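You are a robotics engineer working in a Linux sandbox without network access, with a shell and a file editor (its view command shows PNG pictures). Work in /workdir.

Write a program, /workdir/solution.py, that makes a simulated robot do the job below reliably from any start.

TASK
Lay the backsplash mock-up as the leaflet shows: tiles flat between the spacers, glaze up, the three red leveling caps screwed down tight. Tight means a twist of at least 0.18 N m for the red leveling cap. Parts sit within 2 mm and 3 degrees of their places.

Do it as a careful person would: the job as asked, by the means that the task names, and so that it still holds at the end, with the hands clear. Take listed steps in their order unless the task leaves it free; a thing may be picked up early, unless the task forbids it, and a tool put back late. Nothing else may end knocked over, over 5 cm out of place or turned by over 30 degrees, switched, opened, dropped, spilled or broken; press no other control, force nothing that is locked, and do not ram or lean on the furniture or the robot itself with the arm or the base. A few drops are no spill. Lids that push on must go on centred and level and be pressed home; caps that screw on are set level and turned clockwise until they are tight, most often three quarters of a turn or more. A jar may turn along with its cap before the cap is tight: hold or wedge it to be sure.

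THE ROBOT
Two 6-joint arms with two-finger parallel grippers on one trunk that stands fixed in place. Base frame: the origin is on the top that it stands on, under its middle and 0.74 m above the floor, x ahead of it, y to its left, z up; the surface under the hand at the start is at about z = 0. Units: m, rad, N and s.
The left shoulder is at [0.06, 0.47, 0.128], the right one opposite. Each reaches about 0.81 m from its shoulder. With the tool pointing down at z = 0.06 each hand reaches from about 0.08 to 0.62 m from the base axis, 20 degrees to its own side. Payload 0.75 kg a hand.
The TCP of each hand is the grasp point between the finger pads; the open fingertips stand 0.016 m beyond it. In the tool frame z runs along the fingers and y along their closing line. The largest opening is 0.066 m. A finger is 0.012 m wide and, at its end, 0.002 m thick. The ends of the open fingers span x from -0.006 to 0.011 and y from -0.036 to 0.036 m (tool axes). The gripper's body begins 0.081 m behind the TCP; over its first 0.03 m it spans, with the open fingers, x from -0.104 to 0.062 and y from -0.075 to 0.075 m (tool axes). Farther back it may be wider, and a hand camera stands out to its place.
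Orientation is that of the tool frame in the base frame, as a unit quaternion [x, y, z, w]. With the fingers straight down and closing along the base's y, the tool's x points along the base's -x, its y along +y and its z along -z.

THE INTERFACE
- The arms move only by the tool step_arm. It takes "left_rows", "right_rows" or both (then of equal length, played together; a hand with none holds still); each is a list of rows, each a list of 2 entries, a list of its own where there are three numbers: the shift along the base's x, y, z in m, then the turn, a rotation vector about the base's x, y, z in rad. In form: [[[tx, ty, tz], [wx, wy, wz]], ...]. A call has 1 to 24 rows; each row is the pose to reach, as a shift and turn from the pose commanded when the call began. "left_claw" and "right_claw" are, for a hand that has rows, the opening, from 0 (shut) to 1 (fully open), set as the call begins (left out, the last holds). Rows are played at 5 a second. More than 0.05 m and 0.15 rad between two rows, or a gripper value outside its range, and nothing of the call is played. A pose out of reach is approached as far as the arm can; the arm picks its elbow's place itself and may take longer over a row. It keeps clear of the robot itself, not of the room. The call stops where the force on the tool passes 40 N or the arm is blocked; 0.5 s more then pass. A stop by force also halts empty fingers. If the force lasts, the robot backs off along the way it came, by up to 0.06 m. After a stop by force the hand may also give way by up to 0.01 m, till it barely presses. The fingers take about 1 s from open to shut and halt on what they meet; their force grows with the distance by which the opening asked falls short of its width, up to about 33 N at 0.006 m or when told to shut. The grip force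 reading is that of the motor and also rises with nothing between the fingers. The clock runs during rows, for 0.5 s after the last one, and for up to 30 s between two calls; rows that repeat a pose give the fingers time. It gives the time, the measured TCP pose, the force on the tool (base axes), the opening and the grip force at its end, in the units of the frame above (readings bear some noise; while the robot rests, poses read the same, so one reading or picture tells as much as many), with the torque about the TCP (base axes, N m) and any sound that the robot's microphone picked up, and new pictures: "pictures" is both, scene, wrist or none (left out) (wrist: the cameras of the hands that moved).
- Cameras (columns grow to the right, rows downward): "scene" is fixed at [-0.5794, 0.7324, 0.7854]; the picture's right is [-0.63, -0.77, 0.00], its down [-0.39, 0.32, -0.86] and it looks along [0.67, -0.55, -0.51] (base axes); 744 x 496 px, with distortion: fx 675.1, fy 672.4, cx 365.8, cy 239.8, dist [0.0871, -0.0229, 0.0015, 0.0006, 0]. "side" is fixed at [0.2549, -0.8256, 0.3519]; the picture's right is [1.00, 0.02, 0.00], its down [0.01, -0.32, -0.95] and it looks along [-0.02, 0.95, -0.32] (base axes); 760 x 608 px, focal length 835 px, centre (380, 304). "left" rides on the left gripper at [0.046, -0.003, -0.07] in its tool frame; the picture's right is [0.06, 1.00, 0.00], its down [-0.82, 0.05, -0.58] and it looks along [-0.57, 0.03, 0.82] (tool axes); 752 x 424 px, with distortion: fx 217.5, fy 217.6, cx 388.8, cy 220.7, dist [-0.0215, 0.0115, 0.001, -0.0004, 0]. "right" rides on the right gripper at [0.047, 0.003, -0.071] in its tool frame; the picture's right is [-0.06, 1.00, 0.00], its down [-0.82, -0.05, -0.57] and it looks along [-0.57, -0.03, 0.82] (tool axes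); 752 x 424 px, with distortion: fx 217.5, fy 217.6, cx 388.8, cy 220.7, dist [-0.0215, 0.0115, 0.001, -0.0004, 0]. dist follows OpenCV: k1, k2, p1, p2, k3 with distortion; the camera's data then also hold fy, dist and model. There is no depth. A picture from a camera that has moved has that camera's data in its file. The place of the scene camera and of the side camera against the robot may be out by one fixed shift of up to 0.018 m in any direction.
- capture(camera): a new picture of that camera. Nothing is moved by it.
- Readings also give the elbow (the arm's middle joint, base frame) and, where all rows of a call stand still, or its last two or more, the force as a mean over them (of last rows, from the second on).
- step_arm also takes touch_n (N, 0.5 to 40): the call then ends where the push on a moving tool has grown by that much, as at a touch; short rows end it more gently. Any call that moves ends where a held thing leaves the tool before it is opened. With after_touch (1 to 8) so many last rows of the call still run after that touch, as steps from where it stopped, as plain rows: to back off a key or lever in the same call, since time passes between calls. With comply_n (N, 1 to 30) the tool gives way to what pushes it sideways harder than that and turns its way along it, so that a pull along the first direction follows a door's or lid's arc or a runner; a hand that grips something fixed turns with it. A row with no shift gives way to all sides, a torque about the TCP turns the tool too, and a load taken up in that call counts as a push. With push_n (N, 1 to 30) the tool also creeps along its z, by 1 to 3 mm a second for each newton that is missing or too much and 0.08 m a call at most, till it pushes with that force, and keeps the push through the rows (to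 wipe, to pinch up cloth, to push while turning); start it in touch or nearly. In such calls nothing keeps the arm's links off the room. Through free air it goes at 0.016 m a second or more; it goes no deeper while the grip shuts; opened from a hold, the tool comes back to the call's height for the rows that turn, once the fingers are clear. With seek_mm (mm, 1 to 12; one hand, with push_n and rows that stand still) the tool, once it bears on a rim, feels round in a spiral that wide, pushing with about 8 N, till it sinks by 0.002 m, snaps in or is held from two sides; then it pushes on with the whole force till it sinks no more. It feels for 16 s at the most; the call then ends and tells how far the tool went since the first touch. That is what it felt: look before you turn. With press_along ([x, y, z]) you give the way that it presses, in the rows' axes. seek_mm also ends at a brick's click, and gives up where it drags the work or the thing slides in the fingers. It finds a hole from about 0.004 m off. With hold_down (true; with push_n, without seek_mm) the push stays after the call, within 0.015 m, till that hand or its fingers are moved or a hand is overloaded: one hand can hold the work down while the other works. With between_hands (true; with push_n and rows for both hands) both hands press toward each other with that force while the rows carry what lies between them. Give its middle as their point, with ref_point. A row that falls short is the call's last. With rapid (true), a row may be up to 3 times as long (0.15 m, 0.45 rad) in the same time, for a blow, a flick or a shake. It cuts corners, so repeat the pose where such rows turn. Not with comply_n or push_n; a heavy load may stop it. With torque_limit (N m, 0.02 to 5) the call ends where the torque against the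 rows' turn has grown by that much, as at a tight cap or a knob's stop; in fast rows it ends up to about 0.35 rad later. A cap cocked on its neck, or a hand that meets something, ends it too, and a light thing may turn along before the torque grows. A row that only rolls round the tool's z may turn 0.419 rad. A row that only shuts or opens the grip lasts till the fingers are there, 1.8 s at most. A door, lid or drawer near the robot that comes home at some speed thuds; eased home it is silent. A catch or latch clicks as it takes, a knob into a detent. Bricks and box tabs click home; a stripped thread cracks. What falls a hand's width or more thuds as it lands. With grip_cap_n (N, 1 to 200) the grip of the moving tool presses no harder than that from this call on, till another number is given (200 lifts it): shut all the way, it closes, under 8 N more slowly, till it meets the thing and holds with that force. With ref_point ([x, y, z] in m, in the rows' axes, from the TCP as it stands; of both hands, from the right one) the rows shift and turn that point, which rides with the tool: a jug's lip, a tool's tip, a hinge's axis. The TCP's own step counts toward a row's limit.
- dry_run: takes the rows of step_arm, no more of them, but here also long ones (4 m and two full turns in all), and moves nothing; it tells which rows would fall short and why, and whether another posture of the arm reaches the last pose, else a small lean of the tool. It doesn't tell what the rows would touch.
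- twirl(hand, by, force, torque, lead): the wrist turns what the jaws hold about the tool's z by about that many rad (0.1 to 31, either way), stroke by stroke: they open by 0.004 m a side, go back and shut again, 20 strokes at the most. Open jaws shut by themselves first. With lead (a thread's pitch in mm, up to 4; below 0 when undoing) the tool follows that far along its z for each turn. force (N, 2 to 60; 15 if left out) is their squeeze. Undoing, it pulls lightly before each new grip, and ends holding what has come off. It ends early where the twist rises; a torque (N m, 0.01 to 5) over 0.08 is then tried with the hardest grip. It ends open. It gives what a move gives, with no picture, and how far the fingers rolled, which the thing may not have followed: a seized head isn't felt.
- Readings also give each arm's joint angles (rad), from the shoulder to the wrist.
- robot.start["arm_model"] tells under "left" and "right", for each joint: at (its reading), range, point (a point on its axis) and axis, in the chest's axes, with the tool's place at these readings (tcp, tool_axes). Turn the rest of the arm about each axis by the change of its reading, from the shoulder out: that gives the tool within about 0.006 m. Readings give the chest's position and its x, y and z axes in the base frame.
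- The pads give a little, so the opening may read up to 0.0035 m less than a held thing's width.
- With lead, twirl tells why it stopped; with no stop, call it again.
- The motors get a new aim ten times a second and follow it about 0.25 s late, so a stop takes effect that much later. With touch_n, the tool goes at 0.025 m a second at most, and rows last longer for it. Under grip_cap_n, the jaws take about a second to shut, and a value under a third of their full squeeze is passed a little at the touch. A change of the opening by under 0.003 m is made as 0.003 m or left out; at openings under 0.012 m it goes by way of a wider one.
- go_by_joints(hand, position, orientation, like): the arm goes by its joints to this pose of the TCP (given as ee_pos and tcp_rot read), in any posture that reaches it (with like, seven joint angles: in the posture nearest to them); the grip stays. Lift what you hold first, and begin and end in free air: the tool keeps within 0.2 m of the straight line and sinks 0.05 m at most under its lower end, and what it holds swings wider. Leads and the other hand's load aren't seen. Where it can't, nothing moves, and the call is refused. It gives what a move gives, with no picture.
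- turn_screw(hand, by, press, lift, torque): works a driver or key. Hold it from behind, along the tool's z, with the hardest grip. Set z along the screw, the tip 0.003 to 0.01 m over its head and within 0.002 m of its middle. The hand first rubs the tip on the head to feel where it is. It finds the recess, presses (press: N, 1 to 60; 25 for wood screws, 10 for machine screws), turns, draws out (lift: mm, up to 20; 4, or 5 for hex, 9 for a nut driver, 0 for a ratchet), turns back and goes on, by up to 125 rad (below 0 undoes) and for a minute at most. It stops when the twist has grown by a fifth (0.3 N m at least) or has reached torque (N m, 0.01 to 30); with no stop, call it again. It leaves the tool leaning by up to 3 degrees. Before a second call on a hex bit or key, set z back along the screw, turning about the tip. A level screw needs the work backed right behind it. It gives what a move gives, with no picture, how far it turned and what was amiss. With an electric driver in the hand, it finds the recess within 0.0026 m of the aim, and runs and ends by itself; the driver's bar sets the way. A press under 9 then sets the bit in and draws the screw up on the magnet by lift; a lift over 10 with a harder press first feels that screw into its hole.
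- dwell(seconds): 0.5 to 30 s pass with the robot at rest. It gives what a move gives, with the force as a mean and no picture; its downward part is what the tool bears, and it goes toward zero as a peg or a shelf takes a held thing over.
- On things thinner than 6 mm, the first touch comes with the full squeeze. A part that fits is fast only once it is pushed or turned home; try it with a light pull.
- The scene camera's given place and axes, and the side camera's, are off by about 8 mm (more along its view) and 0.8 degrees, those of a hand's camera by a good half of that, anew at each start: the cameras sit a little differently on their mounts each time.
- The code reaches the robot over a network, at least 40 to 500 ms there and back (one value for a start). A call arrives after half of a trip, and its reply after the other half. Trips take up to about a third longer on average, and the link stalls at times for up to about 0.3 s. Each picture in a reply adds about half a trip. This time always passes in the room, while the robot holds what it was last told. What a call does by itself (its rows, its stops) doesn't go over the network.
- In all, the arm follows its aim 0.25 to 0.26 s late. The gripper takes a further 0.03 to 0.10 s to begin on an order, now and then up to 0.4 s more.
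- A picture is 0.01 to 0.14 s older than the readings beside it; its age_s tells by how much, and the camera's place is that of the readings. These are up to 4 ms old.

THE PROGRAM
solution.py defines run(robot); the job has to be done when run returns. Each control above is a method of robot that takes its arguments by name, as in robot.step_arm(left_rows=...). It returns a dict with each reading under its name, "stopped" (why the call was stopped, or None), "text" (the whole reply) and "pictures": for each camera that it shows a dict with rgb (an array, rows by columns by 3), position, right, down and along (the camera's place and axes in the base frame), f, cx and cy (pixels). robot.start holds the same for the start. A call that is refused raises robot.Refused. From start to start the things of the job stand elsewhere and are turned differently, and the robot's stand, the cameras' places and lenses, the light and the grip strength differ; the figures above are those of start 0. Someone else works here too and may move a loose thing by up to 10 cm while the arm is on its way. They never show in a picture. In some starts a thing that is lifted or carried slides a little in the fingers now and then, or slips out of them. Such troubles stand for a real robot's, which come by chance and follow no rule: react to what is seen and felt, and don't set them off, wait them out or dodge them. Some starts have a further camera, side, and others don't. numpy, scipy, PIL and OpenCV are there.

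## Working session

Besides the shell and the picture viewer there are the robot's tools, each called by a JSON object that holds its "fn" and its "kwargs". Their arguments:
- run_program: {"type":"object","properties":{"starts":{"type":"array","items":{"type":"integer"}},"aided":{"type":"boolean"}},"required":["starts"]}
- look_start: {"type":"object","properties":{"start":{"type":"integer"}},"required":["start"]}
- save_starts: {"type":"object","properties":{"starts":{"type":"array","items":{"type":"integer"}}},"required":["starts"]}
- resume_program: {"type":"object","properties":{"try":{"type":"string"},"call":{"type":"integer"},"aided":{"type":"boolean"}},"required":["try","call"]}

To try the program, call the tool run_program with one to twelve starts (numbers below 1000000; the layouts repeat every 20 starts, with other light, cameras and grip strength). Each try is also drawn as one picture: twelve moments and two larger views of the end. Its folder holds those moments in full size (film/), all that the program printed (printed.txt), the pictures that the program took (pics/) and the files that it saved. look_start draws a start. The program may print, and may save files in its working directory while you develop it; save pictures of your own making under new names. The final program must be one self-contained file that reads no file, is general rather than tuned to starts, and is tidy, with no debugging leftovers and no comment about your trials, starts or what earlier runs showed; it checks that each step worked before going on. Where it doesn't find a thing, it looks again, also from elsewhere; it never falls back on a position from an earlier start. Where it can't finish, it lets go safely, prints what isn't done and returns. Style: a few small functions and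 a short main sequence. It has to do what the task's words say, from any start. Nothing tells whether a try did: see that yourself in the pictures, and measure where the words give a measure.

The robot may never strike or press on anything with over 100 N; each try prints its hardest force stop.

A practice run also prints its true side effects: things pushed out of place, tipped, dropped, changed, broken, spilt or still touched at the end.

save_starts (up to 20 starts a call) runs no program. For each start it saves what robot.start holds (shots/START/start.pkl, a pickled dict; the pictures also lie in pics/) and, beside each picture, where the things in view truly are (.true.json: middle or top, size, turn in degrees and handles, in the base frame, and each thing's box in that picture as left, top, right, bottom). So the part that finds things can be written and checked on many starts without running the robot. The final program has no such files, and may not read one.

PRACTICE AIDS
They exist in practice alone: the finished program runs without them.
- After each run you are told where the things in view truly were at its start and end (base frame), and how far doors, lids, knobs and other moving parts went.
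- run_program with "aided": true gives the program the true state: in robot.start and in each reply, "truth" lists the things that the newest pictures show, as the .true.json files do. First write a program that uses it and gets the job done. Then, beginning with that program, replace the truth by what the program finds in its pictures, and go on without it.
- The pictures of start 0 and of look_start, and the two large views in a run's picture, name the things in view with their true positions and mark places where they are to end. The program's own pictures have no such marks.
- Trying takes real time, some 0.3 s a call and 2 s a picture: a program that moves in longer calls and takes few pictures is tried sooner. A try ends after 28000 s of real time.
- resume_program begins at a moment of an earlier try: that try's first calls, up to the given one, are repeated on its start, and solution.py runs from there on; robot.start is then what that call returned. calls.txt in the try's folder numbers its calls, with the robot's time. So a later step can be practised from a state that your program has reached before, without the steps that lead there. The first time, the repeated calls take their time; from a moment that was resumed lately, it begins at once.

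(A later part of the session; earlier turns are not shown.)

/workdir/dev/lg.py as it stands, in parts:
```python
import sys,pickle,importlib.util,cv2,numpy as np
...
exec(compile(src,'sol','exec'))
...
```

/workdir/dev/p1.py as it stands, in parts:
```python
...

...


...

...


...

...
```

View /workdir/pics/a.png

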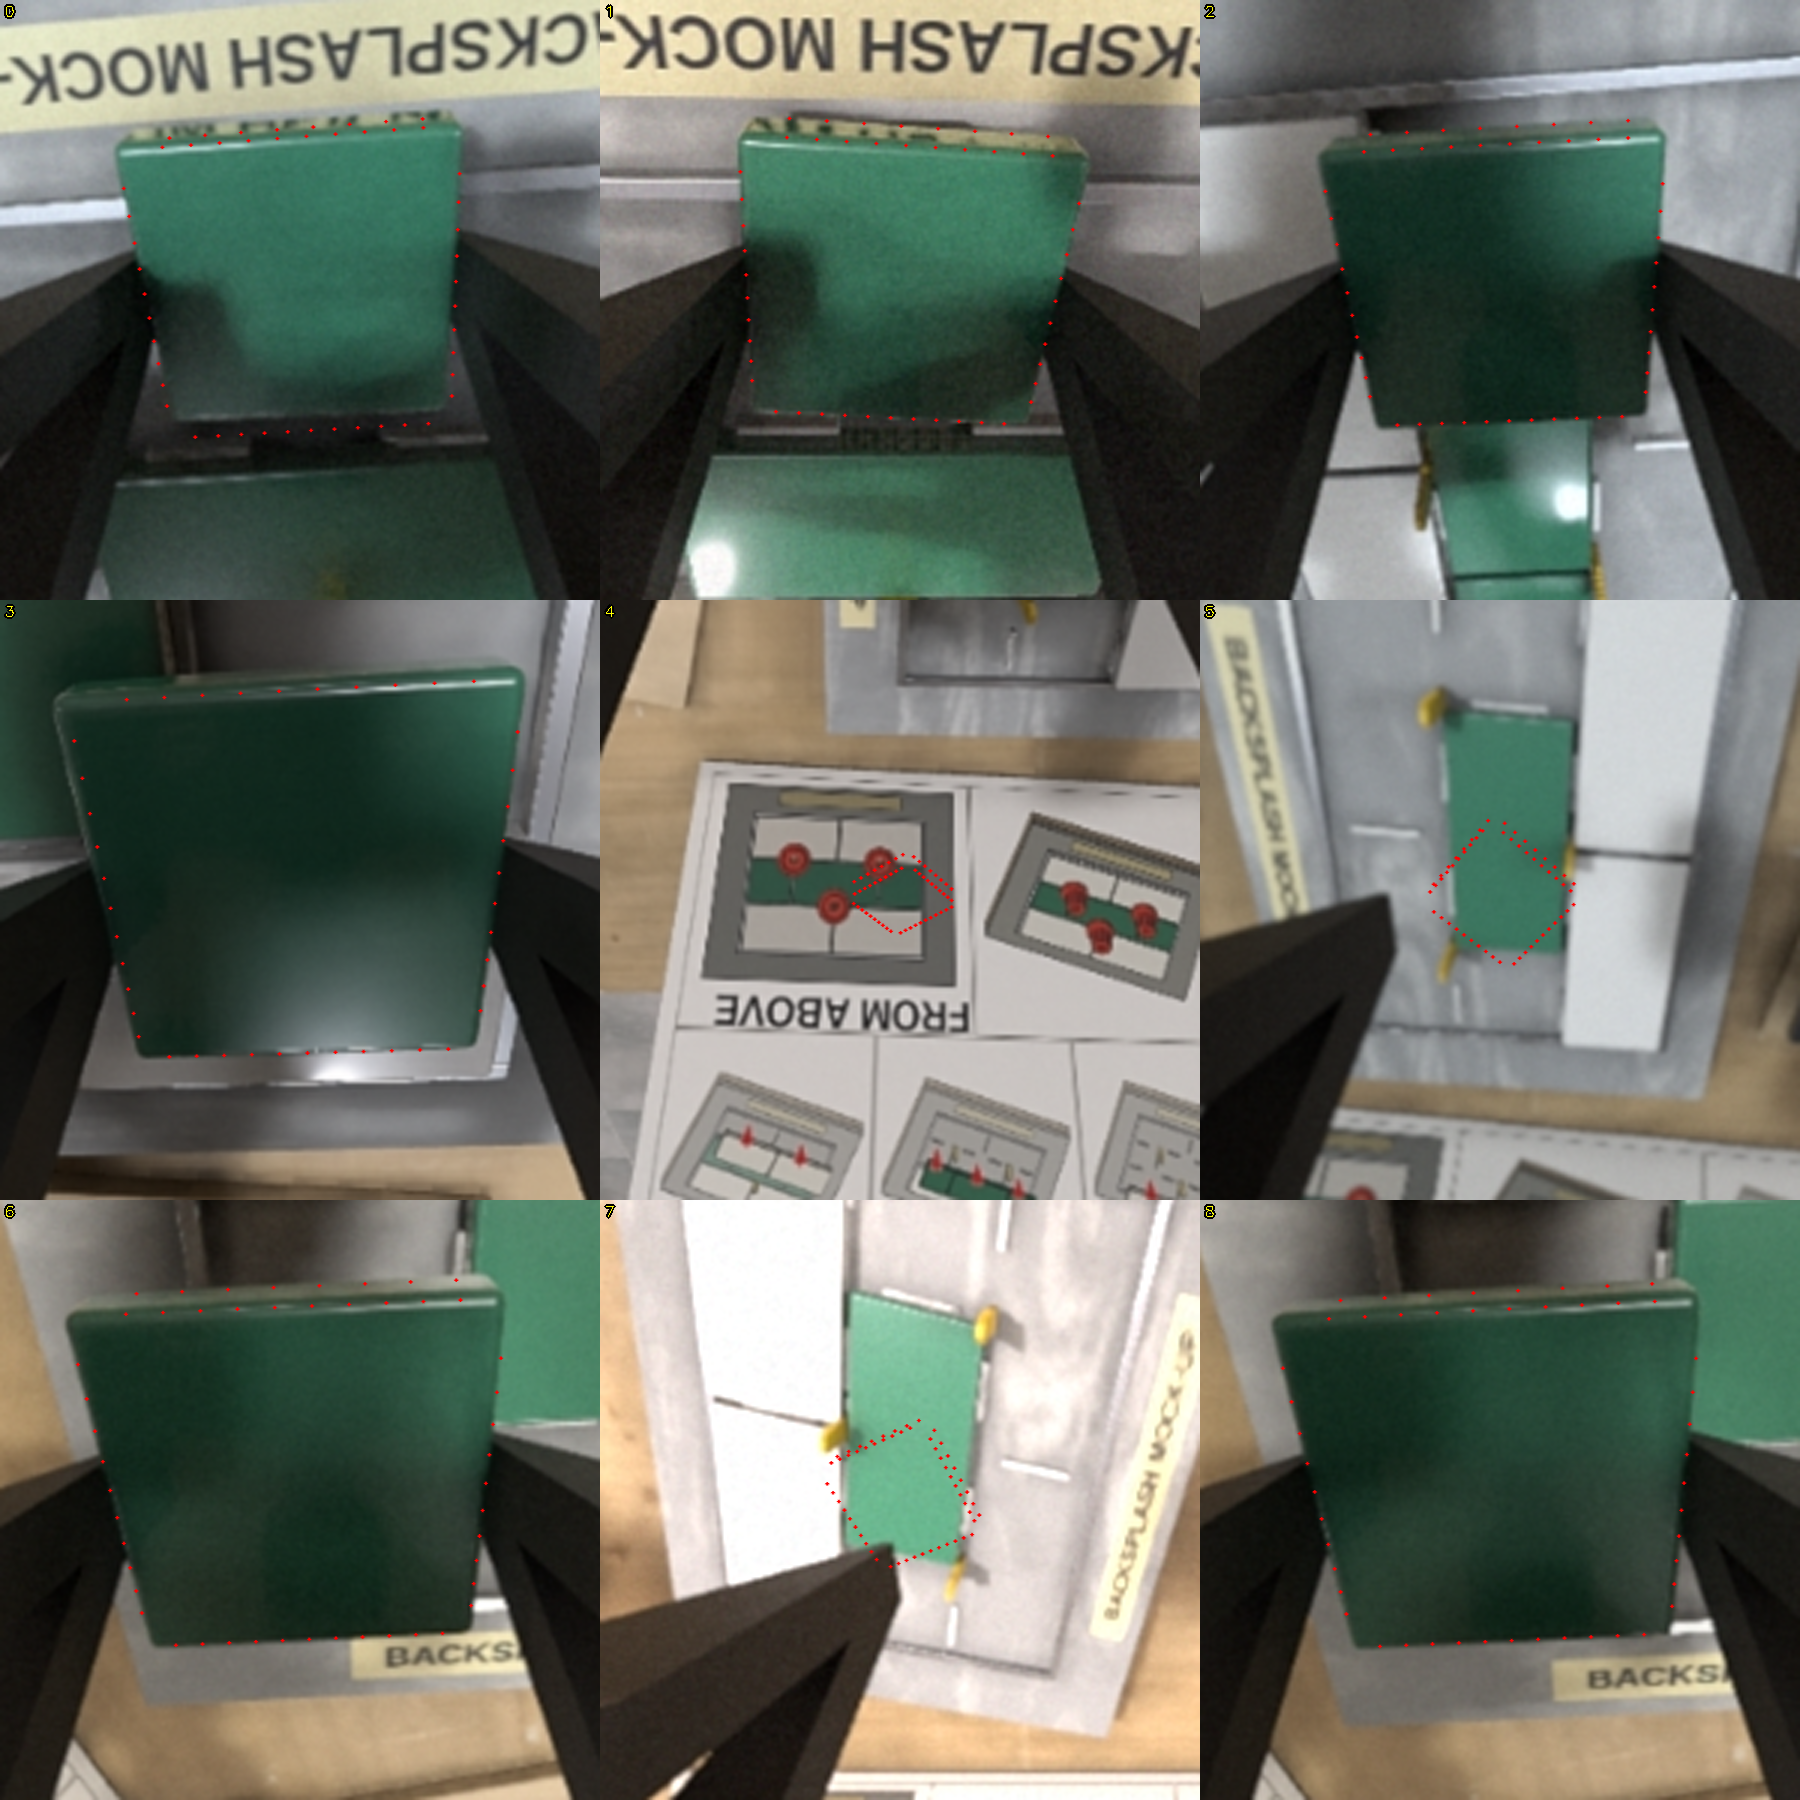

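```bash
cd /workdir; cat > dev/refit.py <<'EOF'
exec(open('/workdir/dev/lg.py').read())
import glob
def refit(runs,kinds,show=True):
  rows=[]
  for run in runs:
    for n,l in load(run).items():
        v=None
        for f in l['fits']:
            if f[0] in kinds:
                name,cam,guess,others,doubt,lifted,old=f
                v=v or view_of(l);v.camera=cam
                r=fit_part(v,KINDS[name],guess,doubt,[(KINDS[k],x) for k,x in others],lifted)
                tag='held' if lifted else 'slot' if doubt[0]>3*DEG else 'seek' if doubt[2]>2.5*DEG else 'pick'
                rows.append((run,n,name,tag,old,r,guess,l))
                if show and (tag!='seek' or old[2]<.9): print(run[4:],n,name[:12],tag,'old',six(inv(guess)@old[0]),'%.2f'%old[2],'new',six(inv(guess)@r.frame),'%.2f'%r.share,'z %.1f'%r.frame[2,3])
  return rows
if __name__=='__main__':
    refit(sys.argv[2:],[k for k in KINDS if sys.argv[1] in k])
EOF
python - <<'EOF'
s=open('/workdir/dev/p1.py').read()
s=s.replace('''def measure(view, edges, reach):
    """Look across each edge point (camera's frame) for the edge: pixel, normal, strength, in view."""''','''def measure(view, edges, reach, lenient=False):
    """Look across each edge point (camera's frame) for the edge: pixel, normal, strength, in view.

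    Glaze mirrors its surroundings, so a lenient look takes any change of colour for an edge.
    """''')
s=s.replace('''    profile = np.einsum("nsc,nc->ns", colours, edges[:, 9:])
    slope = (profile[:, :-2] - profile[:, 2:]) * free[:, 1:-1]
''','''    change = (colours[:, :-2] - colours[:, 2:]) * free[:, 1:-1, None]
    slope = np.einsum("nsc,nc->ns", change, edges[:, 9:])
    if lenient:
        slope = slope.clip(0) + 0.5 * norm(change, axis=2)
''')
s=s.replace("def fit(shots, start, doubt, reaches, prior=None):","def fit(shots, start, doubt, reaches, prior=None, lenient=False):")
s=s.replace("found = [measure(shot, placed(frame, edges), reach) for shot, edges in shots]","found = [measure(shot, placed(frame, edges), reach, lenient and reach <= 2) for shot, edges in shots]")
s=s.replace('''    best = max((fit([(view, edges)], start, doubt, (6, 4, 3, 2, 1.5), prior) for start in starts), key=lambda result: result.hits)
    return best._replace(frame=view.camera @ best.frame)


# ---------------------------------------------------------------- searching''','''    tries = [(prior, (2, 2, 1.5))] + [(start, (6, 4, 3, 2, 1.5)) for start in starts]
    best = max((fit([(view, edges)], start, doubt, reaches, prior, kind.colour is GREEN) for start, reaches in tries), key=lambda result: result.hits)
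    return best._replace(frame=view.camera @ best.frame)


# ---------------------------------------------------------------- searching''')
open('/workdir/dev/p1.py','w').write(s)
EOF
python dev/refit.py green 009_start0 009_start16 009_start5 009_start17 | cut -c1-150
```

```text
start0 17 green accent seek old [ 0.0 -2.2 -0.8  0.9 -0.0 -1.0] 0.41 new [ 0.2  0.7  1.1 -5.8 -2.1 -0.1] 0.89 z 25.1
start0 17 green accent seek old [ 0.4  0.7  2.5  0.2 -0.0 -1.0] 0.43 new [ 0.7  0.8  1.3  0.1 -0.7 -1.0] 1.00 z 25.3
start0 17 green accent seek old [-0.4 -2.0  1.6  0.2 -0.5 -1.0] 0.71 new [-0.4 -2.0  1.3  0.7 -0.2 -0.9] 1.00 z 25.3
start0 18 green accent pick old [6.4 3.8 3.4 0.5 0.1 1.2] 1.00 new [ 7.2  4.5  1.4  0.3 -1.2  1.0] 0.90 z 22.6
start0 19 green accent pick old [-0.5  0.0 -0.2  0.5 -0.2  0.4] 1.00 new [-0.7 -0.0  0.2  0.6  0.1  0.4] 0.96 z 24.8
start0 20 green accent held old [-1.1  0.1 -0.4 -0.2 -0.3  0.6] 0.94 new [-1.2  0.0 -0.1 -0.0 -0.1  0.6] 0.98 z 36.3
start0 21 green accent held old [ 0.2 -0.0 -0.5  0.5 -0.5 -0.0] 0.90 new [-0.1 -0.0  0.2  0.4 -0.1  0.0] 0.96 z 94.4
start0 22 green accent held old [ 0.0  0.0 -0.1 -0.3  0.0  0.0] 0.93 new [-0.3  0.0  0.6 -0.4  0.4  0.0] 0.98 z 81.6
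start0 23 green accent slot old [-2.1 -0.2  2.1  0.2  3.1 -0.2] 0.98 new [-2.2 -0.2  2.6  0.2  3.5 -0.1] 0.99 z 42.6
start0 23 green accent slot old [-2.1 -0.2 -0.9  0.1  3.2 -0.1] 0.99 new [-2.2 -0.2 -0.4  0.1  3.5 -0.1] 0.99 z 42.6
start0 24 green accent slot old [1.0 0.1 0.1 0.7 0.7 0.3] 0.98 new [ 0.7 -0.1  1.1  0.4  1.3  0.2] 0.99 z 41.1
start0 24 green accent slot old [ 0.9  0.1 -2.9  0.8  0.8  0.3] 0.98 new [ 0.7 -0.1 -1.8  0.4  1.4  0.2] 0.99 z 41.2
start0 25 green half t seek old [ 0.3  0.3  0.7 -0.3  0.1  0.4] 0.08 new [ 1.5 -1.1  0.0  1.5  0.4  1.5] 0.33 z 24.0
start0 25 green half t seek old [ 0.3  0.3  0.7 -0.3  0.1  0.4] 0.08 new [ 1.5 -1.1  0.0  1.5  0.4  1.5] 0.33 z 24.0
start0 26 green half t pick old [ 0.1  3.4 -1.3 -0.5  1.3  0.7] 1.00 new [-0.0  3.5 -0.4 -0.6  2.2  0.7] 1.00 z 26.0
start0 27 green half t pick old [ 0.1  1.0  0.6 -0.1 -0.1  0.3] 0.99 new [ 0.1  1.0  0.7 -0.8  0.0 -0.1] 0.99 z 25.8
start0 28 green half t held old [ 0.9 -0.0  1.0  0.0 -0.4 -0.2] 0.70 new [ 0.1  0.1  1.3  0.5 -2.3  0.1] 0.91 z 37.3
start0 29 green half t held old [ 0.1  0.1  1.9 -0.4 -8.0  0.8] 0.54 new [-0.2  0.0  0.4  0.9  1.5  0.7] 0.81 z 98.0
start0 30 green half t held old [-0.1  0.2  0.1  0.0  1.1  0.0] 0.49 new [-0.3 -0.0 -1.4 -0.3  6.5 -0.4] 0.74 z 53.6
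start0 32 green half t pick old [-0.7 -3.3 -0.8  0.3  1.2 -2.8] 1.00 new [-0.9 -3.4 -0.2  0.4  2.1 -2.7] 0.99 z 44.8
start0 33 green half t pick old [ 0.3 -0.2  0.7  0.3 -0.1  0.5] 0.92 new [-0.6 -0.3  1.3  0.6 -1.6  0.4] 0.98 z 45.5
start0 34 green half t held old [-0.5  0.0  1.3  0.2 -1.2  0.1] 0.50 new [-0.5  0.2  1.7 -1.4  0.3  0.4] 0.88 z 52.1
start0 35 green half t held old [ 0.0  0.1 -0.0 -1.3  0.2 -0.1] 0.65 new [-0.2  0.0  0.6 -1.1  0.4 -0.0] 0.91 z 98.6
start0 36 green half t held old [-0.0  0.0  0.1 -0.1  0.0 -0.0] 0.71 new [-0.2 -0.0  0.6  0.1  0.3 -0.1] 0.98 z 82.2
start0 37 green half t slot old [ 0.3  0.1  0.3 -0.5  0.3 -0.1] 0.97 new [ 0.0 -0.0  1.2  0.2  1.5 -0.1] 0.94 z 41.2
start0 37 green half t slot old [ 0.2  0.1 -2.5 -0.6  0.5 -0.1] 0.96 new [ 0.0 -0.0 -1.7 -0.1  1.6 -0.2] 0.95 z 41.3
start0 38 green half t seek old [-3.6 -0.8 -0.0 -0.2  0.1  0.7] 0.07 new [-2.2  0.0 -0.4 -0.6  0.1  1.0] 0.32 z 23.6
start0 38 green half t seek old [-3.6 -0.8 -0.0 -0.2  0.1  0.7] 0.07 new [-2.2  0.0 -0.4 -0.6  0.1  1.0] 0.32 z 23.6
start0 39 green half t pick old [-1.2 -0.4  1.2 -0.2  1.0  1.0] 1.00 new [-1.3 -0.3  2.0 -0.3  1.9  0.9] 1.00 z 26.3
start0 40 green half t pick old [-0.8  0.6  0.7  0.8  0.5  0.4] 1.00 new [-0.7  0.7  0.6 -0.1  0.8  0.3] 1.00 z 26.2
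start0 41 green half t held old [-0.0 -0.0 -0.0 -0.3 -0.3  0.1] 0.74 new [-0.1  0.0 -0.0 -0.2  0.9  0.1] 0.90 z 38.2
start0 42 green half t held old [-0.0 -0.1 -0.4  0.4  0.1 -0.6] 0.26 new [-0.3  0.0  0.2  0.1 -0.2 -0.3] 0.81 z 97.5
start0 43 green half t seek old [-2.1  1.7  1.0  0.9  0.5  7.6] 0.35 new [ 1.2  0.4  1.1 -0.4 -0.4 -0.3] 0.40 z 47.1
start0 43 green half t seek old [-3.3  0.5 -0.3 -0.0 -0.1 -0.7] 0.15 new [-3.9 -0.8  1.6  0.2 -0.0 -0.3] 0.28 z 47.6
start0 43 green half t seek old [ 0.5 -0.2 -0.1  0.2 -0.1 -0.4] 0.19 new [ 0.0 -0.2  1.5  0.1  0.1 -0.0] 0.29 z 47.5
start0 43 green half t seek old [-1.4 -0.0  2.0  0.0  0.5  5.8] 0.26 new [ 2.2  0.1  1.6 -0.3  0.4  2.6] 0.30 z 21.6
start0 43 green half t seek old [ 0.2 -1.5  2.1  0.3 -0.0 -0.7] 0.30 new [ 0.5 -1.4  2.1  0.4 -0.2 -0.8] 0.31 z 22.1
start0 43 green half t seek old [ 2.3 -3.3 10.7 -0.1  0.3  2.9] 0.31 new [ 1.3  1.6 -2.2 -0.4  1.3  5.6] 0.65 z 17.8
start0 43 green half t seek old [ 2.6 -0.1 -2.0 -0.2  1.8  1.5] 0.33 new [ 1.1  1.9  3.1 -1.0  0.6  2.4] 0.51 z 23.1
start0 43 green half t seek old [-4.9 -4.2  1.8 -0.1 -0.1  1.1] 0.16 new [-2.4  0.0  0.3  0.0  0.1 -1.0] 0.23 z 20.3
start0 43 green half t seek old [-0.8  2.5 -0.5  0.1  0.1 -0.3] 0.11 new [-1.2  2.3  1.7  0.1  0.1 -1.3] 0.28 z 21.7
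start0 44 green half t seek old [-1.8  1.8  1.0  0.0  0.1  0.7] 0.16 new [ 0.7  2.3  5.9 -0.4 -0.0  0.7] 0.25 z 51.9
start0 44 green half t seek old [ 2.8  0.6 -0.8  0.2  0.1 -0.6] 0.15 new [ 0.3 -0.1  1.6 -0.1 -0.0 -1.4] 0.25 z 47.6
start0 44 green half t seek old [ 0.2  3.9 -3.1 -0.6  0.0  3.9] 0.30 new [-1.9 -1.0  1.0 -0.3 -0.3 -1.6] 0.39 z 47.0
start0 44 green half t seek old [ 0.0 -1.0  0.8 -0.0  0.1  1.2] 0.15 new [ 1.7 -0.7  2.9  0.1 -0.1  2.8] 0.23 z 48.9
start0 44 green half t seek old [-0.8  0.5 -0.3 -0.0 -0.1 -0.8] 0.17 new [-1.3  2.5  2.0 -0.2 -0.1 -1.9] 0.27 z 22.0
start0 44 green half t seek old [ 0.1  0.6 -0.5  0.1  0.1 -0.7] 0.14 new [ 0.4  2.3  2.5  0.2 -0.2 -1.6] 0.24 z 22.5
start0 44 green half t seek old [-3.4 -0.1 -2.2 -0.3 -0.8 -0.8] 0.29 new [-3.5  0.0 -1.8 -0.1 -0.9 -1.1] 0.40 z 18.2
start0 44 green half t seek old [ 0.5 -0.1  1.5 -0.1  0.1 -0.5] 0.13 new [ 0.3 -0.7  1.8  0.1 -0.0  1.8] 0.17 z 21.8
start0 45 green half t seek old [-6.6  1.0  0.7  0.3  0.0 -1.1] 0.17 new [-7.5  1.0  2.4  0.2 -0.5  0.0] 0.40 z 26.4
start0 45 green half t seek old [-6.6  1.0  0.7  0.3  0.0 -1.1] 0.17 new [-7.5  1.0  2.4  0.2 -0.5  0.0] 0.40 z 26.4
start0 46 green half t pick old [-0.8  0.0  0.6  0.2  1.2  1.3] 1.00 new [-0.8  0.1  1.1  0.0  1.9  1.2] 1.00 z 26.5
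start0 47 green half t pick old [-0.7  0.4  0.1  0.3  0.6  0.3] 1.00 new [-0.6  0.4 -0.1  0.0  0.7  0.3] 0.99 z 26.0
start0 48 green half t held old [ 0.1 -0.1 -0.1  0.6 -0.1  0.1] 0.75 new [-0.1 -0.0  0.1  0.2  1.1  0.1] 0.90 z 40.2
start0 49 green half t held old [-0.1 -0.1 -0.3  0.2 -0.4 -0.5] 0.28 new [-0.3  0.0  0.3  0.5 -0.2 -0.3] 0.80 z 95.4
start0 50 green half t seek old [-2.3  1.0  0.3  1.0  0.3  8.4] 0.32 new [-2.1  1.4  1.0  0.5  0.3  7.6] 0.35 z 47.0
start0 50 green half t seek old [-5.7 -2.6 -1.6  0.0 -0.0 -1.4] 0.16 new [-1.5  0.2  5.6 -0.1 -0.2  0.7] 0.24 z 51.6
start0 50 green half t seek old [-1.6  1.1  0.4 -0.1 -0.3  1.2] 0.12 new [-2.2  1.0  0.8 -0.0 -0.2  1.0] 0.21 z 46.8
start0 50 green half t seek old [-1.3  3.1 -3.7 -0.0 -0.0 -0.3] 0.25 new [-0.5  2.9 -4.2  0.4  0.6 -2.7] 0.34 z 41.8
start0 50 green half t seek old [-0.7  0.4  1.3  0.1  0.7  5.3] 0.26 new [ 0.9  0.8  0.9 -0.0  0.7  4.7] 0.28 z 20.9
start0 50 green half t seek old [-0.3 -0.8  2.0 -0.3 -0.0 -0.3] 0.26 new [-0.0 -1.0  1.8 -0.2  0.1 -0.1] 0.28 z 21.8
start0 50 green half t seek old [ 1.8 -2.9 10.3 -0.1 -0.0  3.3] 0.32 new [ 0.9  1.5 -2.6 -0.1  1.2  4.2] 0.65 z 17.4
start0 50 green half t seek old [ 2.6 -0.5 -2.5 -0.1  2.4  2.1] 0.38 new [ 0.9  2.3  2.5 -1.7  0.8  2.4] 0.54 z 22.5
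start0 50 green half t seek old [ 2.6  3.6 -0.4  0.1  0.1 -1.9] 0.17 new [ 0.8 -0.4  0.9  0.1 -0.3 -1.1] 0.28 z 20.9
start0 50 green half t seek old [-1.2  1.8 -1.1 -0.0 -0.1  0.9] 0.12 new [ 0.3 -0.5 -1.2 -0.1 -0.1  1.2] 0.24 z 18.8
start0 51 green half t seek old [-4.5 -0.7 -0.9  0.1  0.1  0.8] 0.15 new [-4.0  0.6  2.5 -0.1  0.1  2.1] 0.27 z 48.5
start0 51 green half t seek old [ 1.5  2.1 -1.5  0.4 -0.1 -0.1] 0.15 new [ 1.1  1.0 -2.2  0.2  0.1  0.1] 0.29 z 43.8
start0 51 green half t seek old [ 0.2  5.7 -0.5 -1.0 -0.7  2.7] 0.33 new [-1.3 -1.1  0.7  0.3 -0.2 -2.7] 0.41 z 46.7
start0 51 green half t seek old [-1.0 -0.9  1.9 -0.0  0.0  2.6] 0.13 new [ 3.3 -0.9  1.9 -0.0  0.1  3.1] 0.24 z 47.9
start0 51 green half t seek old [-2.5  0.4  1.8  0.0  0.1  1.5] 0.17 new [-2.9  0.7  4.1 -0.0 -0.1  0.1] 0.25 z 24.1
start0 51 green half t seek old [-0.4  2.5 -2.5 -0.1  0.1 -0.3] 0.18 new [-0.1  1.3  3.2 -0.3 -0.1 -0.8] 0.28 z 23.2
start0 51 green half t seek old [-0.2 -0.6  1.8 -0.1 -0.0  1.5] 0.14 new [ 0.1 -1.9  0.9  0.1  0.1  1.1] 0.21 z 20.9
start0 52 green half t seek old [-5.6  0.3 -3.1 -0.4 -0.0  0.7] 0.12 new [-5.0 -1.4 -2.4 -0.1  0.3  4.0] 0.38 z 21.6
start0 52 green half t seek old [-5.6  0.3 -3.1 -0.4 -0.0  0.7] 0.12 new [-5.0 -1.4 -2.4 -0.1  0.3  4.0] 0.38 z 21.6
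start0 53 green half t pick old [-0.5  0.4  0.8  0.2  1.3  1.1] 1.00 new [-0.6  0.5  1.2  0.1  1.9  1.1] 1.00 z 26.7
start0 54 green half t pick old [-0.6 -0.2 -0.1  0.5  0.3  0.3] 0.99 new [-0.5 -0.2 -0.2  0.0  0.3  0.4] 0.98 z 26.1
start0 55 green half t held old [-0.4 -0.1  0.0 -0.1 -0.2 -0.1] 0.75 new [-0.6 -0.0  0.4 -0.0  0.5 -0.0] 0.88 z 39.3
start0 56 green half t held old [-0.2 -0.0 -0.4  0.3 -0.0 -0.2] 0.26 new [-0.3  0.0  0.3  0.3 -0.3 -0.3] 0.80 z 95.8
start16 17 green accent seek old [-1.5 -0.7  6.8 -0.2  0.3 -2.3] 0.36 new [-1.2 -0.7  4.8 -0.2 -0.0 -2.4] 1.00 z 28.8
start16 17 green accent seek old [-0.5  2.3  6.5 -0.7 -0.0 -2.1] 0.71 new [-0.5  1.6  5.3 -0.7  0.3 -2.3] 1.00 z 29.3
start16 18 green accent pick old [-1.2  4.5  2.8  0.3 -0.3  0.6] 0.96 new [-0.7  5.2  1.1 -0.1 -1.7  0.8] 0.96 z 24.5
start16 19 green accent pick old [-0.7  0.3  0.1  0.5  0.1  0.5] 0.97 new [-0.8  0.2  0.5  0.6  0.4  0.6] 0.93 z 26.9
start16 20 green accent held old [ 0.2  0.1 -0.2 -0.2 -0.2  0.3] 0.85 new [ 0.1  0.1  0.1 -0.4  0.1  0.4] 0.89 z 38.2
start16 21 green accent held old [ 0.5 -0.1 -3.1  0.3  4.1  0.1] 0.55 new [ 0.3  0.0 -2.5 -0.2  4.8 -0.1] 0.98 z 96.0
start16 22 green accent held old [-0.0  0.1 -0.1 -0.8  0.1 -0.1] 0.59 new [-0.3  0.1  0.6 -0.4  0.7 -0.1] 0.96 z 81.1
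start16 23 green accent seek old [-1.2 -0.7  2.8 -0.7 -0.9 -4.4] 0.10 new [ 1.0 -4.1 10.3  0.3  0.1 -0.9] 0.20 z 56.3
start16 23 green accent seek old [-4.6  3.2  3.2 -0.1 -0.4  0.9] 0.19 new [-1.6  1.8  1.4 -0.7 -0.4 -0.7] 0.28 z 47.4
start16 24 green accent seek old [ 2.4  2.0  2.7 -0.5 -0.5 -4.8] 0.24 new [ 0.9  2.4  4.1 -1.5 -0.8 -6.0] 0.41 z 50.1
start16 25 green accent seek old [-1.3  0.8  7.0 -0.4  0.3  2.6] 0.38 new [-1.0  0.7  4.7 -0.1 -0.2  2.5] 1.00 z 28.7
start16 25 green accent seek old [-1.8  1.6  6.2 -1.0 -0.4 -2.2] 0.72 new [-1.8  1.2  5.4 -0.9 -0.1 -2.4] 1.00 z 29.4
start16 25 green accent seek old [-0.3  0.2 -1.4  0.1 -0.5 -6.1] 0.37 new [-1.0  0.7 -0.7  0.1  0.1 -6.9] 0.53 z 23.3
start16 26 green accent pick old [-0.5  4.0  2.6  0.3 -0.5  0.3] 0.99 new [-0.2  4.5  1.4 -0.0 -1.4  0.7] 0.95 z 25.3
start16 27 green accent pick old [-0.7 -0.1  0.2  0.2  0.1  0.5] 0.98 new [-0.1  0.4 -1.3 -0.2 -1.2  0.2] 0.91 z 25.2
start16 28 green accent held old [ 1.8  0.1  0.3 -0.1 -0.3 -0.0] 0.83 new [1.7 0.0 0.6 0.1 0.0 0.0] 0.88 z 37.9
start16 29 green accent held old [ 0.5 -0.0 -0.7  0.1 -0.5  0.2] 0.55 new [ 0.1  0.1  0.2 -0.7  0.2 -0.1] 0.97 z 96.0
start16 30 green accent held old [ 0.0  0.0 -0.2  0.1  0.1 -0.0] 0.55 new [-0.4  0.0  0.8  0.0  0.7 -0.2] 0.98 z 83.7
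start16 31 green accent slot old [-2.4 -0.1  1.6 -0.0  3.4  0.2] 0.79 new [-2.3 -0.2  2.0  0.5  3.4  0.1] 0.94 z 42.0
start16 31 green accent slot old [-2.4 -0.1 -1.4 -0.0  3.4  0.2] 0.79 new [-2.4 -0.2 -1.0  0.3  3.5  0.1] 0.94 z 42.0
start16 32 green accent slot old [ 0.4 -0.0 -0.8 -0.2  0.3  0.3] 0.80 new [ 0.3 -0.1  0.1  0.2  0.8  0.2] 0.97 z 40.1
start16 32 green accent slot old [ 0.4 -0.0 -3.8 -0.3  0.4  0.3] 0.80 new [ 0.2 -0.1 -2.8  0.1  0.9  0.1] 0.97 z 40.2
start16 33 green half t seek old [ 1.3 -1.9 -1.3 -1.1  0.4 -0.6] 0.84 new [ 0.5 -0.4  2.1 -0.1  0.0 -0.6] 1.00 z 26.1
start16 33 green half t seek old [-3.8 -0.5 -0.0  0.5 -0.7 -2.1] 0.33 new [-1.9  0.1 -0.4 -1.1 -1.2 -1.4] 0.49 z 23.6
start16 33 green half t seek old [-1.6 -2.2  0.8 -0.2 -0.2  2.7] 0.13 new [-0.5 -2.6  0.3  0.0  0.5  3.6] 0.47 z 24.3
start16 33 green half t seek old [ 1.3 -1.9 -1.3 -1.1  0.4 -0.6] 0.84 new [ 0.5 -0.4  2.1 -0.1  0.0 -0.6] 1.00 z 26.1
start16 33 green half t seek old [-3.8 -0.5 -0.0  0.5 -0.7 -2.1] 0.33 new [-1.9  0.1 -0.4 -1.1 -1.2 -1.4] 0.49 z 23.6
start16 33 green half t seek old [-1.6 -2.2  0.8 -0.2 -0.2  2.7] 0.13 new [-0.5 -2.6  0.3  0.0  0.5  3.6] 0.47 z 24.3
start16 34 green half t pick old [-5.8 -3.2 -2.0  0.4 -2.1 -0.0] 0.98 new [-5.9 -3.3 -1.6  0.8 -1.7 -0.1] 0.98 z 27.2
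start16 35 green half t pick old [ 1.4 -0.4 -1.1 -0.1  2.5 -0.1] 1.00 new [ 1.4 -0.4 -0.8 -0.1  2.5 -0.0] 0.98 z 26.1
start16 36 green half t held old [ 0.4 -0.0 -0.7  0.4 -0.1 -0.1] 0.94 new [ 0.4  0.1 -0.6 -0.2 -0.3 -0.2] 0.99 z 39.6
start16 37 green half t held old [ 0.5 -0.0 -0.5  0.3  0.4 -0.1] 0.64 new [ 0.3 -0.2  0.2  0.7  1.1 -0.0] 0.82 z 98.6
start16 38 green half t held old [ 0.3  0.4 -1.0 -0.2 -1.9 -0.3] 0.37 new [ 0.0  0.1 -0.1 -0.2 -1.1 -0.5] 0.76 z 61.8
start16 39 green half t seek old [1.7 1.5 0.6 0.0 0.2 0.5] 0.24 new [ 1.2  1.7  0.3 -0.5  0.6 -0.0] 0.26 z 46.3
start16 39 green half t seek old [-2.2 -3.3  0.7  0.2  0.6  0.7] 0.21 new [-2.6 -2.5  1.2  0.1 -0.1  1.3] 0.28 z 47.2
start16 39 green half t seek old [ 3.2 -1.8 -0.3 -0.1  0.1  0.2] 0.16 new [ 1.6 -0.2  2.0  0.0 -0.2 -0.9] 0.24 z 48.0
start16 39 green half t seek old [ 2.6  1.5  3.7 -0.2  0.3 -0.1] 0.23 new [-1.2 -0.4 -0.9 -0.5  0.5  1.0] 0.30 z 19.1
start16 39 green half t seek old [-1.5  1.8 -0.0  0.0 -0.1 -0.6] 0.16 new [-2.6  1.0  1.6  0.1 -0.1 -1.6] 0.25 z 21.6
start16 39 green half t seek old [ 2.6 -4.5  1.7  0.3 -0.4  2.5] 0.32 new [ 0.0 -1.1 -2.2  0.6 -0.6  1.2] 0.36 z 17.8
start16 40 green half t seek old [-6.2 -0.6 -1.4  0.1 -0.0 -0.3] 0.18 new [-6.8  2.4  2.3 -0.4  0.0  0.8] 0.27 z 48.3
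start16 40 green half t seek old [-4.8  2.6 -1.7 -0.0 -0.0 -0.5] 0.15 new [-5.1  2.1 -6.6 -0.2  0.1  0.9] 0.25 z 39.4
start16 40 green half t seek old [-2.3 -1.3  1.7 -0.2  0.2  1.2] 0.17 new [-3.9  0.2  2.1 -0.4  0.2  1.6] 0.24 z 22.1
start16 40 green half t seek old [-5.9  4.5 -1.9 -0.0 -0.1 -1.2] 0.18 new [-6.0  4.0 -3.4 -0.1 -0.0 -1.4] 0.29 z 16.6
start16 41 green half t seek old [-2.3 -0.7 -1.6  0.9 -1.1 -3.6] 0.28 new [-1.5 -0.1 -1.3 -0.2 -1.5 -1.6] 0.47 z 22.7
start16 41 green half t seek old [-1.0 -2.3  1.3  0.1 -0.3  1.6] 0.15 new [-0.7 -2.3  0.8 -0.2 -0.2  1.5] 0.44 z 24.8
start16 41 green half t seek old [-2.3 -0.7 -1.6  0.9 -1.1 -3.6] 0.28 new [-1.5 -0.1 -1.3 -0.2 -1.5 -1.6] 0.47 z 22.7
start16 41 green half t seek old [-1.0 -2.3  1.3  0.1 -0.3  1.6] 0.15 new [-0.7 -2.3  0.8 -0.2 -0.2  1.5] 0.44 z 24.8
start16 42 green half t pick old [-6.6 -1.6 -2.5  0.4 -2.0  0.4] 0.99 new [-6.7 -1.6 -2.0  1.0 -1.1  0.3] 0.98 z 27.9
start16 43 green half t pick old [ 0.7 -0.2 -1.1  0.5  2.0  0.1] 0.97 new [ 0.7 -0.2 -0.9  0.2  2.0  0.1] 0.98 z 26.6
start16 44 green half t held old [-0.1 -0.0 -0.6 -0.1  0.0  0.1] 0.86 new [-0.1  0.1 -0.4 -0.7  0.1 -0.0] 0.97 z 40.0
start16 45 green half t held old [ 0.4 -0.1 -2.2  1.0 -0.1 -0.3] 0.43 new [ 0.3 -0.1 -1.7  1.1  1.1  0.2] 0.79 z 94.7
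start16 46 green half t held old [ 0.0 -0.0  0.2 -0.3  1.4  0.5] 0.43 new [-0.1  0.2 -0.1 -0.6 -0.5 -0.3] 0.85 z 62.9
start16 48 green half t pick old [ 1.0 -0.1 -1.0 -0.5  0.0 -0.0] 0.63 new [ 1.3  0.5 -3.1  0.8  0.0  0.0] 0.89 z 46.9
start16 49 green half t pick old [-0.3  0.4  0.4 -0.3  0.4 -0.2] 0.52 new [-0.6  0.3  1.4  0.2  1.1  0.1] 0.78 z 50.4
start16 50 green half t seek old [ 2.7  2.0  2.2  0.2  0.3 -0.0] 0.26 new [ 2.1  2.3  2.3 -0.2  0.2  0.7] 0.28 z 48.3
start16 50 green half t seek old [-1.2 -2.1  1.2  0.2  0.5  1.1] 0.19 new [-2.9 -2.4  0.5  0.4 -0.3  2.6] 0.32 z 46.5
start16 50 green half t seek old [ 2.7  2.0  2.2  0.2  0.3 -0.0] 0.26 new [ 2.1  2.3  2.3 -0.2  0.2  0.7] 0.28 z 48.3
start16 50 green half t seek old [-1.2 -2.1  1.2  0.2  0.5  1.1] 0.19 new [-2.9 -2.4  0.5  0.4 -0.3  2.6] 0.32 z 46.5
start16 51 green half t pick old [-1.9  7.0  1.7 -0.2  1.6 -0.1] 0.72 new [-1.9  6.9  2.6  0.3  1.4 -0.2] 0.88 z 48.4
start16 52 green half t pick old [-0.9 -0.6  1.5  0.0  0.6  0.1] 0.51 new [-1.0 -0.6  1.9  0.5  1.2  0.2] 0.80 z 49.5
start5 24 green accent seek old [ 0.8 -1.0  2.7 -0.4  0.5  1.5] 0.62 new [ 0.7 -1.4  2.0 -0.9  0.1  1.6] 0.96 z 26.0
start5 24 green accent seek old [-0.7 -1.5 -1.1  0.1  0.0  1.2] 0.14 new [-0.7 -1.3 -1.0  0.2  0.0  1.6] 0.28 z 23.0
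start5 24 green accent seek old [ 1.9 -0.3  0.5  0.0  0.3 -1.3] 0.13 new [ 1.5 -0.0  2.1  0.0 -0.0 -1.6] 0.28 z 26.1
start5 25 green accent pick old [ 0.1 -0.7  2.9  0.8  0.1 -0.9] 1.00 new [ 0.7 -0.1  0.8  0.6 -1.6 -0.8] 0.98 z 26.3
start5 26 green accent pick old [ 0.7 -0.6  0.2  0.2 -0.4 -0.2] 1.00 new [ 0.6 -0.6  0.5  0.4 -0.3 -0.1] 0.96 z 28.9
start5 27 green accent held old [ 0.8 -0.2 -0.3 -0.3 -0.4 -0.1] 0.94 new [ 0.7 -0.2 -0.0 -0.3 -0.2 -0.1] 0.98 z 41.6
start5 28 green accent held old [ 0.3  0.2 -0.8 -0.3 -0.8 -0.3] 0.78 new [ 0.2  0.1  0.0 -0.3  0.1 -0.1] 0.91 z 97.6
start5 29 green accent held old [-0.2 -0.2  0.4  0.2  0.5  0.1] 0.83 new [-0.3 -0.3  1.1  0.2  1.0  0.1] 0.85 z 82.1
start5 30 green accent slot old [-0.7  0.1 -0.7  0.1 -0.2  0.0] 0.90 new [-0.5  0.2  0.2 -0.1 -1.0  0.0] 0.99 z 40.2
start5 30 green accent slot old [-0.6  0.1 -3.6  0.1 -0.3  0.0] 0.90 new [-0.5  0.2 -2.7 -0.2 -1.0  0.0] 0.99 z 40.3
start5 31 green half t seek old [-0.5 -1.5  1.0  0.0 -0.1  0.5] 0.17 new [ 0.9 -2.4 -0.3  0.4  0.9  0.3] 0.49 z 23.7
start5 31 green half t seek old [-0.5 -1.5  1.0  0.0 -0.1  0.5] 0.17 new [ 0.9 -2.4 -0.3  0.4  0.9  0.3] 0.49 z 23.7
start5 32 green half t pick old [-2.4 -0.1  1.1  0.1 -2.7  0.1] 1.00 new [-2.7 -0.1  1.3  1.2 -1.5  0.1] 0.94 z 27.5
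start5 33 green half t pick old [ 1.3  0.2 -0.8 -0.7  2.6  0.1] 0.96 new [ 1.4  0.2 -0.7 -0.3  2.8  0.1] 0.93 z 26.6
start5 34 green half t held old [-0.1  0.0 -0.0 -0.7  0.2 -0.2] 0.64 new [-0.4  0.1  0.2 -0.5 -0.5  0.1] 0.91 z 39.7
start5 35 green half t held old [ 0.2  0.0 -0.0 -0.2  1.5 -0.7] 0.34 new [-0.1  0.0  0.4  0.4  0.9 -0.1] 0.80 z 101.5
start5 36 green half t seek old [ 3.7 -0.0 -7.3 -0.4  0.5 10.6] 0.76 new [ 3.4  0.8 -6.9 -0.2  0.8 10.7] 0.76 z 39.1
start5 36 green half t seek old [ 1.2  0.9  1.5 -0.0  0.1 -0.6] 0.23 new [ 0.4  0.3  2.5 -0.1 -0.4 -0.6] 0.30 z 48.5
start5 36 green half t seek old [-1.0  2.1 -1.0 -0.2  0.0 -0.1] 0.24 new [-0.6  2.8 -1.4 -0.5  0.0  0.1] 0.28 z 44.6
start5 36 green half t seek old [ 0.3  0.5  2.5  0.1 -0.3 -1.8] 0.10 new [-1.1  0.3  0.1  0.2 -0.1 -2.3] 0.19 z 46.1
start5 36 green half t seek old [-0.3  0.1  1.9 -0.7  0.2  0.7] 0.20 new [-0.5  0.0  1.5 -0.5 -0.0 -0.1] 0.23 z 21.5
start5 36 green half t seek old [ 0.2  4.0 16.0 -0.2 -0.7 10.6] 0.76 new [ 0.1  4.9 15.2  0.1 -0.8 10.4] 0.77 z 35.2
start5 36 green half t seek old [4.6 2.6 3.2 0.0 0.6 1.7] 0.36 new [ 3.8  3.2  4.2 -0.3 -0.4  1.3] 0.50 z 24.2
start5 36 green half t seek old [-2.8 -0.6  0.6  0.4 -0.3 -1.7] 0.17 new [-1.9 -0.9  0.6  0.5 -0.2 -1.2] 0.20 z 20.6
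start5 37 green half t seek old [ 0.5 -0.5  0.2 -0.1  0.0 -0.0] 0.21 new [ 0.8  0.7  3.8 -0.1 -0.2 -1.2] 0.26 z 49.8
start5 37 green half t seek old [-4.9  5.5  1.7 -0.1  0.0 -0.6] 0.16 new [-0.2  2.1  5.2  0.1 -0.0  0.1] 0.28 z 51.2
start5 37 green half t seek old [-2.4 -3.2  0.3 -0.0 -0.6 -2.1] 0.18 new [ 0.1  0.6 -2.2  0.3  0.6  1.6] 0.34 z 43.8
start5 37 green half t seek old [ 1.6  2.0  2.3 -0.9 -0.3  0.3] 0.33 new [-1.9 -0.8 -1.1 -0.8  0.1 -3.2] 0.36 z 44.9
start5 37 green half t seek old [1.5 0.6 1.3 0.0 0.3 0.3] 0.12 new [-0.6 -0.0  0.8  0.4 -0.0  0.2] 0.26 z 46.8
start5 37 green half t seek old [-0.4  2.1 -1.0 -0.0 -0.7  0.1] 0.29 new [-0.7  1.0 -1.1  0.5 -1.2 -2.3] 0.40 z 44.9
start5 37 green half t seek old [-2.9  1.0  1.2  0.2  0.0 -3.3] 0.52 new [-2.7  2.1 -1.6 -0.8  0.4 -3.4] 0.76 z 44.4
start5 37 green half t seek old [ 0.4  0.5 -0.4 -0.1 -0.0  0.7] 0.17 new [ 0.4  0.3 -2.0 -0.2  0.1  1.8] 0.22 z 18.0
start5 37 green half t seek old [-6.2  7.4 -4.0 -0.1 -0.1  0.9] 0.16 new [-5.8  7.8 -2.1 -0.2 -0.0  0.9] 0.24 z 17.9
start5 37 green half t seek old [-3.0  3.0 -1.7 -0.1 -0.3  1.6] 0.17 new [-4.7  2.8  2.6 -0.3 -1.2  1.7] 0.27 z 22.6
start5 38 green half t seek old [-1.0 -1.7  0.0 -0.0 -0.3  0.5] 0.11 new [-0.5 -2.9 -0.6  0.2  0.5  2.6] 0.44 z 23.4
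start5 38 green half t seek old [-1.0 -1.7  0.0 -0.0 -0.3  0.5] 0.11 new [-0.5 -2.9 -0.6  0.2  0.5  2.6] 0.44 z 23.4
start5 39 green half t pick old [ 0.9 -2.2  0.6 -0.3  1.3  0.5] 1.00 new [ 1.1 -2.3  0.3 -0.4  1.2  0.3] 0.98 z 26.4
start5 40 green half t pick old [ 0.2 -0.0  0.3  0.3  0.0  0.0] 0.99 new [ 0.2  0.1  0.5 -0.1  0.6 -0.1] 0.97 z 27.2
start5 41 green half t held old [ 0.4 -0.0 -1.3  0.3 -0.1  0.1] 0.65 new [-0.1 -0.3  0.1  1.2  2.2  0.5] 0.81 z 42.1
start5 42 green half t held old [ 0.0  0.1 -0.3 -0.3  0.2 -0.4] 0.27 new [-0.2  0.0  0.2  0.3 -0.2 -0.3] 0.80 z 95.1
start5 43 green half t seek old [ 3.7 -2.4 -7.4 -0.4  0.6  6.1] 0.75 new [-0.9 -0.7  6.2 -0.0 -1.0  5.1] 0.70 z 52.2
start5 43 green half t seek old [ 1.9  1.3  2.3 -0.1  0.2 -0.1] 0.23 new [ 1.4 -0.2  2.1  0.2  0.4 -1.1] 0.28 z 48.1
start5 43 green half t seek old [-2.5  1.4  0.4 -0.2 -0.1  0.4] 0.19 new [-2.5 -0.0 -1.0 -0.6 -0.5  0.0] 0.24 z 45.0
start5 43 green half t seek old [-3.9 -4.5 -0.1  0.4  0.1 -0.3] 0.18 new [-2.0 -4.0  0.5  0.8  0.9 -0.1] 0.36 z 46.5
start5 43 green half t seek old [-0.1 -0.7  2.9 -0.3  0.2  0.1] 0.23 new [-0.1 -0.3  3.3 -0.7  0.2 -0.0] 0.30 z 23.3
start5 43 green half t seek old [ 1.6 -1.0  0.5  0.2  0.0 -1.8] 0.27 new [ 1.2 -1.5 -0.4  0.2 -0.3 -2.4] 0.31 z 19.6
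start5 43 green half t seek old [-3.1 -2.1 15.3  0.1 -0.9 -3.6] 0.75 new [-3.0 -1.6 14.7  0.3 -0.8 -3.0] 0.69 z 34.7
start5 43 green half t seek old [ 5.2  3.0  5.8  0.1  0.2 -0.0] 0.38 new [ 4.4  3.3  6.5 -0.4 -0.7  0.7] 0.49 z 26.5
start5 44 green half t seek old [-0.2  1.0  4.4 -0.2 -0.2 -1.7] 0.20 new [ 0.1  1.0  4.0 -0.1 -0.3 -2.4] 0.26 z 50.0
start5 44 green half t seek old [-4.4 -1.4  1.2  0.0 -0.0  1.9] 0.18 new [-1.6  0.2  5.3 -0.2 -0.1  0.3] 0.24 z 51.3
start5 44 green half t seek old [-0.8 -1.7  2.4  0.1 -0.8 -2.1] 0.16 new [-1.7 -1.2  1.4 -0.6 -1.3 -3.0] 0.29 z 47.4
start5 44 green half t seek old [ 1.8  1.8  1.0 -0.0 -0.1 -0.1] 0.25 new [-1.5  0.5 -1.7 -1.1 -0.0 -3.4] 0.34 z 44.3
start5 44 green half t seek old [-1.0  3.0 -4.6 -0.0 -0.4  1.6] 0.35 new [-0.7  2.4 -5.0 -0.3 -0.2  1.4] 0.32 z 41.0
start5 44 green half t seek old [-1.4 -4.0 -7.1 -0.1 -0.1 -0.5] 0.13 new [-1.6 -4.1 -6.4  0.2 -0.2 -0.4] 0.23 z 39.6
start5 44 green half t seek old [ 2.0  1.6  5.7  0.2 -0.5 -3.0] 0.17 new [ 0.4  0.3  0.0 -0.2  0.0  0.8] 0.24 z 20.0
start5 45 green half t seek old [-0.1  0.8 -1.5  0.0 -0.3  0.2] 0.09 new [ 0.1  1.1 -3.2 -0.6  0.2  2.7] 0.32 z 20.8
start5 45 green half t seek old [-0.1  0.8 -1.5  0.0 -0.3  0.2] 0.09 new [ 0.1  1.1 -3.2 -0.6  0.2  2.7] 0.32 z 20.8
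start5 46 green half t pick old [ 1.0 -2.2  0.9 -0.2  1.2  0.1] 1.00 new [ 1.0 -2.2  1.2 -0.4  1.7  0.1] 0.98 z 26.8
start5 47 green half t pick old [-0.3 -0.0  0.1  0.1  0.0  0.0] 0.99 new [-0.3  0.1  0.4 -0.5  0.7 -0.1] 0.96 z 26.9
start5 48 green half t held old [ 0.4  0.0 -1.1 -0.1 -0.1  0.1] 0.66 new [-0.1 -0.3  0.4  0.9  2.3  0.5] 0.80 z 40.8
start5 49 green half t held old [-2.3  0.5  1.0 -0.4 -2.7  0.0] 0.36 new [-0.3  0.1  0.3 -0.4  0.2 -0.5] 0.86 z 94.6
start17 18 green accent seek old [-0.6  0.6  1.9 -0.3  0.1  1.7] 0.63 new [-0.7  0.6  2.1  0.1 -0.2  1.7] 1.00 z 26.1
start17 18 green accent seek old [ 0.1 -0.6  2.6  0.2  0.1  1.4] 0.72 new [-0.2 -0.9  2.1  0.0 -0.5  1.7] 1.00 z 26.1
start17 19 green accent pick old [-5.3 -7.5  2.2  0.1  0.3 -0.2] 1.00 new [-5.3 -7.5  2.2  0.2  0.1  0.0] 0.89 z 27.1
start17 20 green accent pick old [ 0.5 -0.8  0.0  0.6 -0.1  0.1] 1.00 new [ 0.4 -0.8  0.2  0.6 -0.1  0.1] 0.99 z 27.4
start17 21 green accent held old [ 0.6 -0.2  1.0  0.3 -0.2 -0.6] 0.88 new [ 0.5 -0.2  1.3  0.2 -0.1 -0.6] 0.92 z 39.0
start17 22 green accent held old [-0.3  0.1 -0.2 -0.4 -0.4 -0.1] 0.78 new [-0.4  0.0  0.2  0.1 -0.0 -0.1] 0.91 z 99.6
start17 23 green accent held old [ 0.0 -0.0 -0.0  0.4 -0.1 -0.0] 0.77 new [-0.1 -0.1  0.3  0.9  0.4  0.1] 0.93 z 86.7
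start17 24 green accent slot old [-1.7 -2.8  3.6 -6.0  2.0 -4.1] 0.95 new [-1.7 -3.0  4.4 -5.6  2.7 -4.0] 0.99 z 44.4
start17 24 green accent slot old [-1.7 -2.8  0.6 -6.0  2.0 -4.1] 0.95 new [-1.8 -3.0  1.4 -5.6  2.7 -4.0] 0.99 z 44.4
start17 25 green accent slot old [-1.1 -2.0  3.0 -5.8  1.5 -5.1] 0.97 new [-1.2 -2.1  3.7 -5.5  2.1 -5.0] 0.99 z 43.7
start17 25 green accent slot old [-1.1 -2.0  0.1 -5.9  1.6 -5.1] 0.97 new [-1.2 -2.1  0.8 -5.6  2.2 -5.0] 0.99 z 43.8
start17 26 green accent slot old [-1.2 -2.1  3.1 -6.0  1.5 -5.2] 0.96 new [-1.2 -2.2  3.7 -5.6  2.1 -5.1] 1.00 z 43.7
start17 26 green accent slot old [-1.2 -2.1  0.1 -6.1  1.6 -5.2] 0.96 new [-1.2 -2.2  0.8 -5.7  2.1 -5.1] 0.99 z 43.8
start17 27 green accent slot old [-1.2 -2.1  3.1 -5.9  1.6 -5.1] 0.96 new [-1.3 -2.1  3.8 -5.5  2.0 -5.1] 0.98 z 43.8
start17 27 green accent slot old [-1.2 -2.1  0.2 -6.0  1.6 -5.1] 0.96 new [-1.3 -2.1  0.8 -5.6  2.1 -5.1] 0.98 z 43.8
start17 28 green accent slot old [-1.2 -2.1  3.1 -5.6  1.6 -5.0] 0.97 new [-1.3 -2.2  3.8 -5.4  2.2 -5.0] 1.00 z 43.8
start17 28 green accent slot old [-1.2 -2.1  0.2 -5.7  1.7 -5.0] 0.97 new [-1.3 -2.2  0.9 -5.5  2.3 -5.0] 1.00 z 43.9
start17 30 green accent pick old [ 9.6  3.1 -0.4 -2.8 -1.3 -0.0] 0.98 new [ 9.3  3.0  0.7 -2.4 -0.5  0.1] 0.98 z 44.3
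start17 31 green accent pick old [-0.9  1.4  0.3 -1.2 -0.6 -0.2] 0.91 new [-1.0  1.4  0.9 -1.3 -0.1 -0.0] 0.99 z 43.9
start17 33 green accent pick old [ 8.8  3.1  0.5 -2.9 -0.9 -0.0] 0.97 new [ 8.5  3.0  1.6 -2.8 -0.3  0.0] 0.97 z 44.5
start17 34 green accent pick old [-0.8  0.9 -0.0 -1.1 -0.7 -0.3] 0.93 new [-0.8  1.0  0.5 -1.1 -0.2 -0.1] 1.00 z 43.8
```

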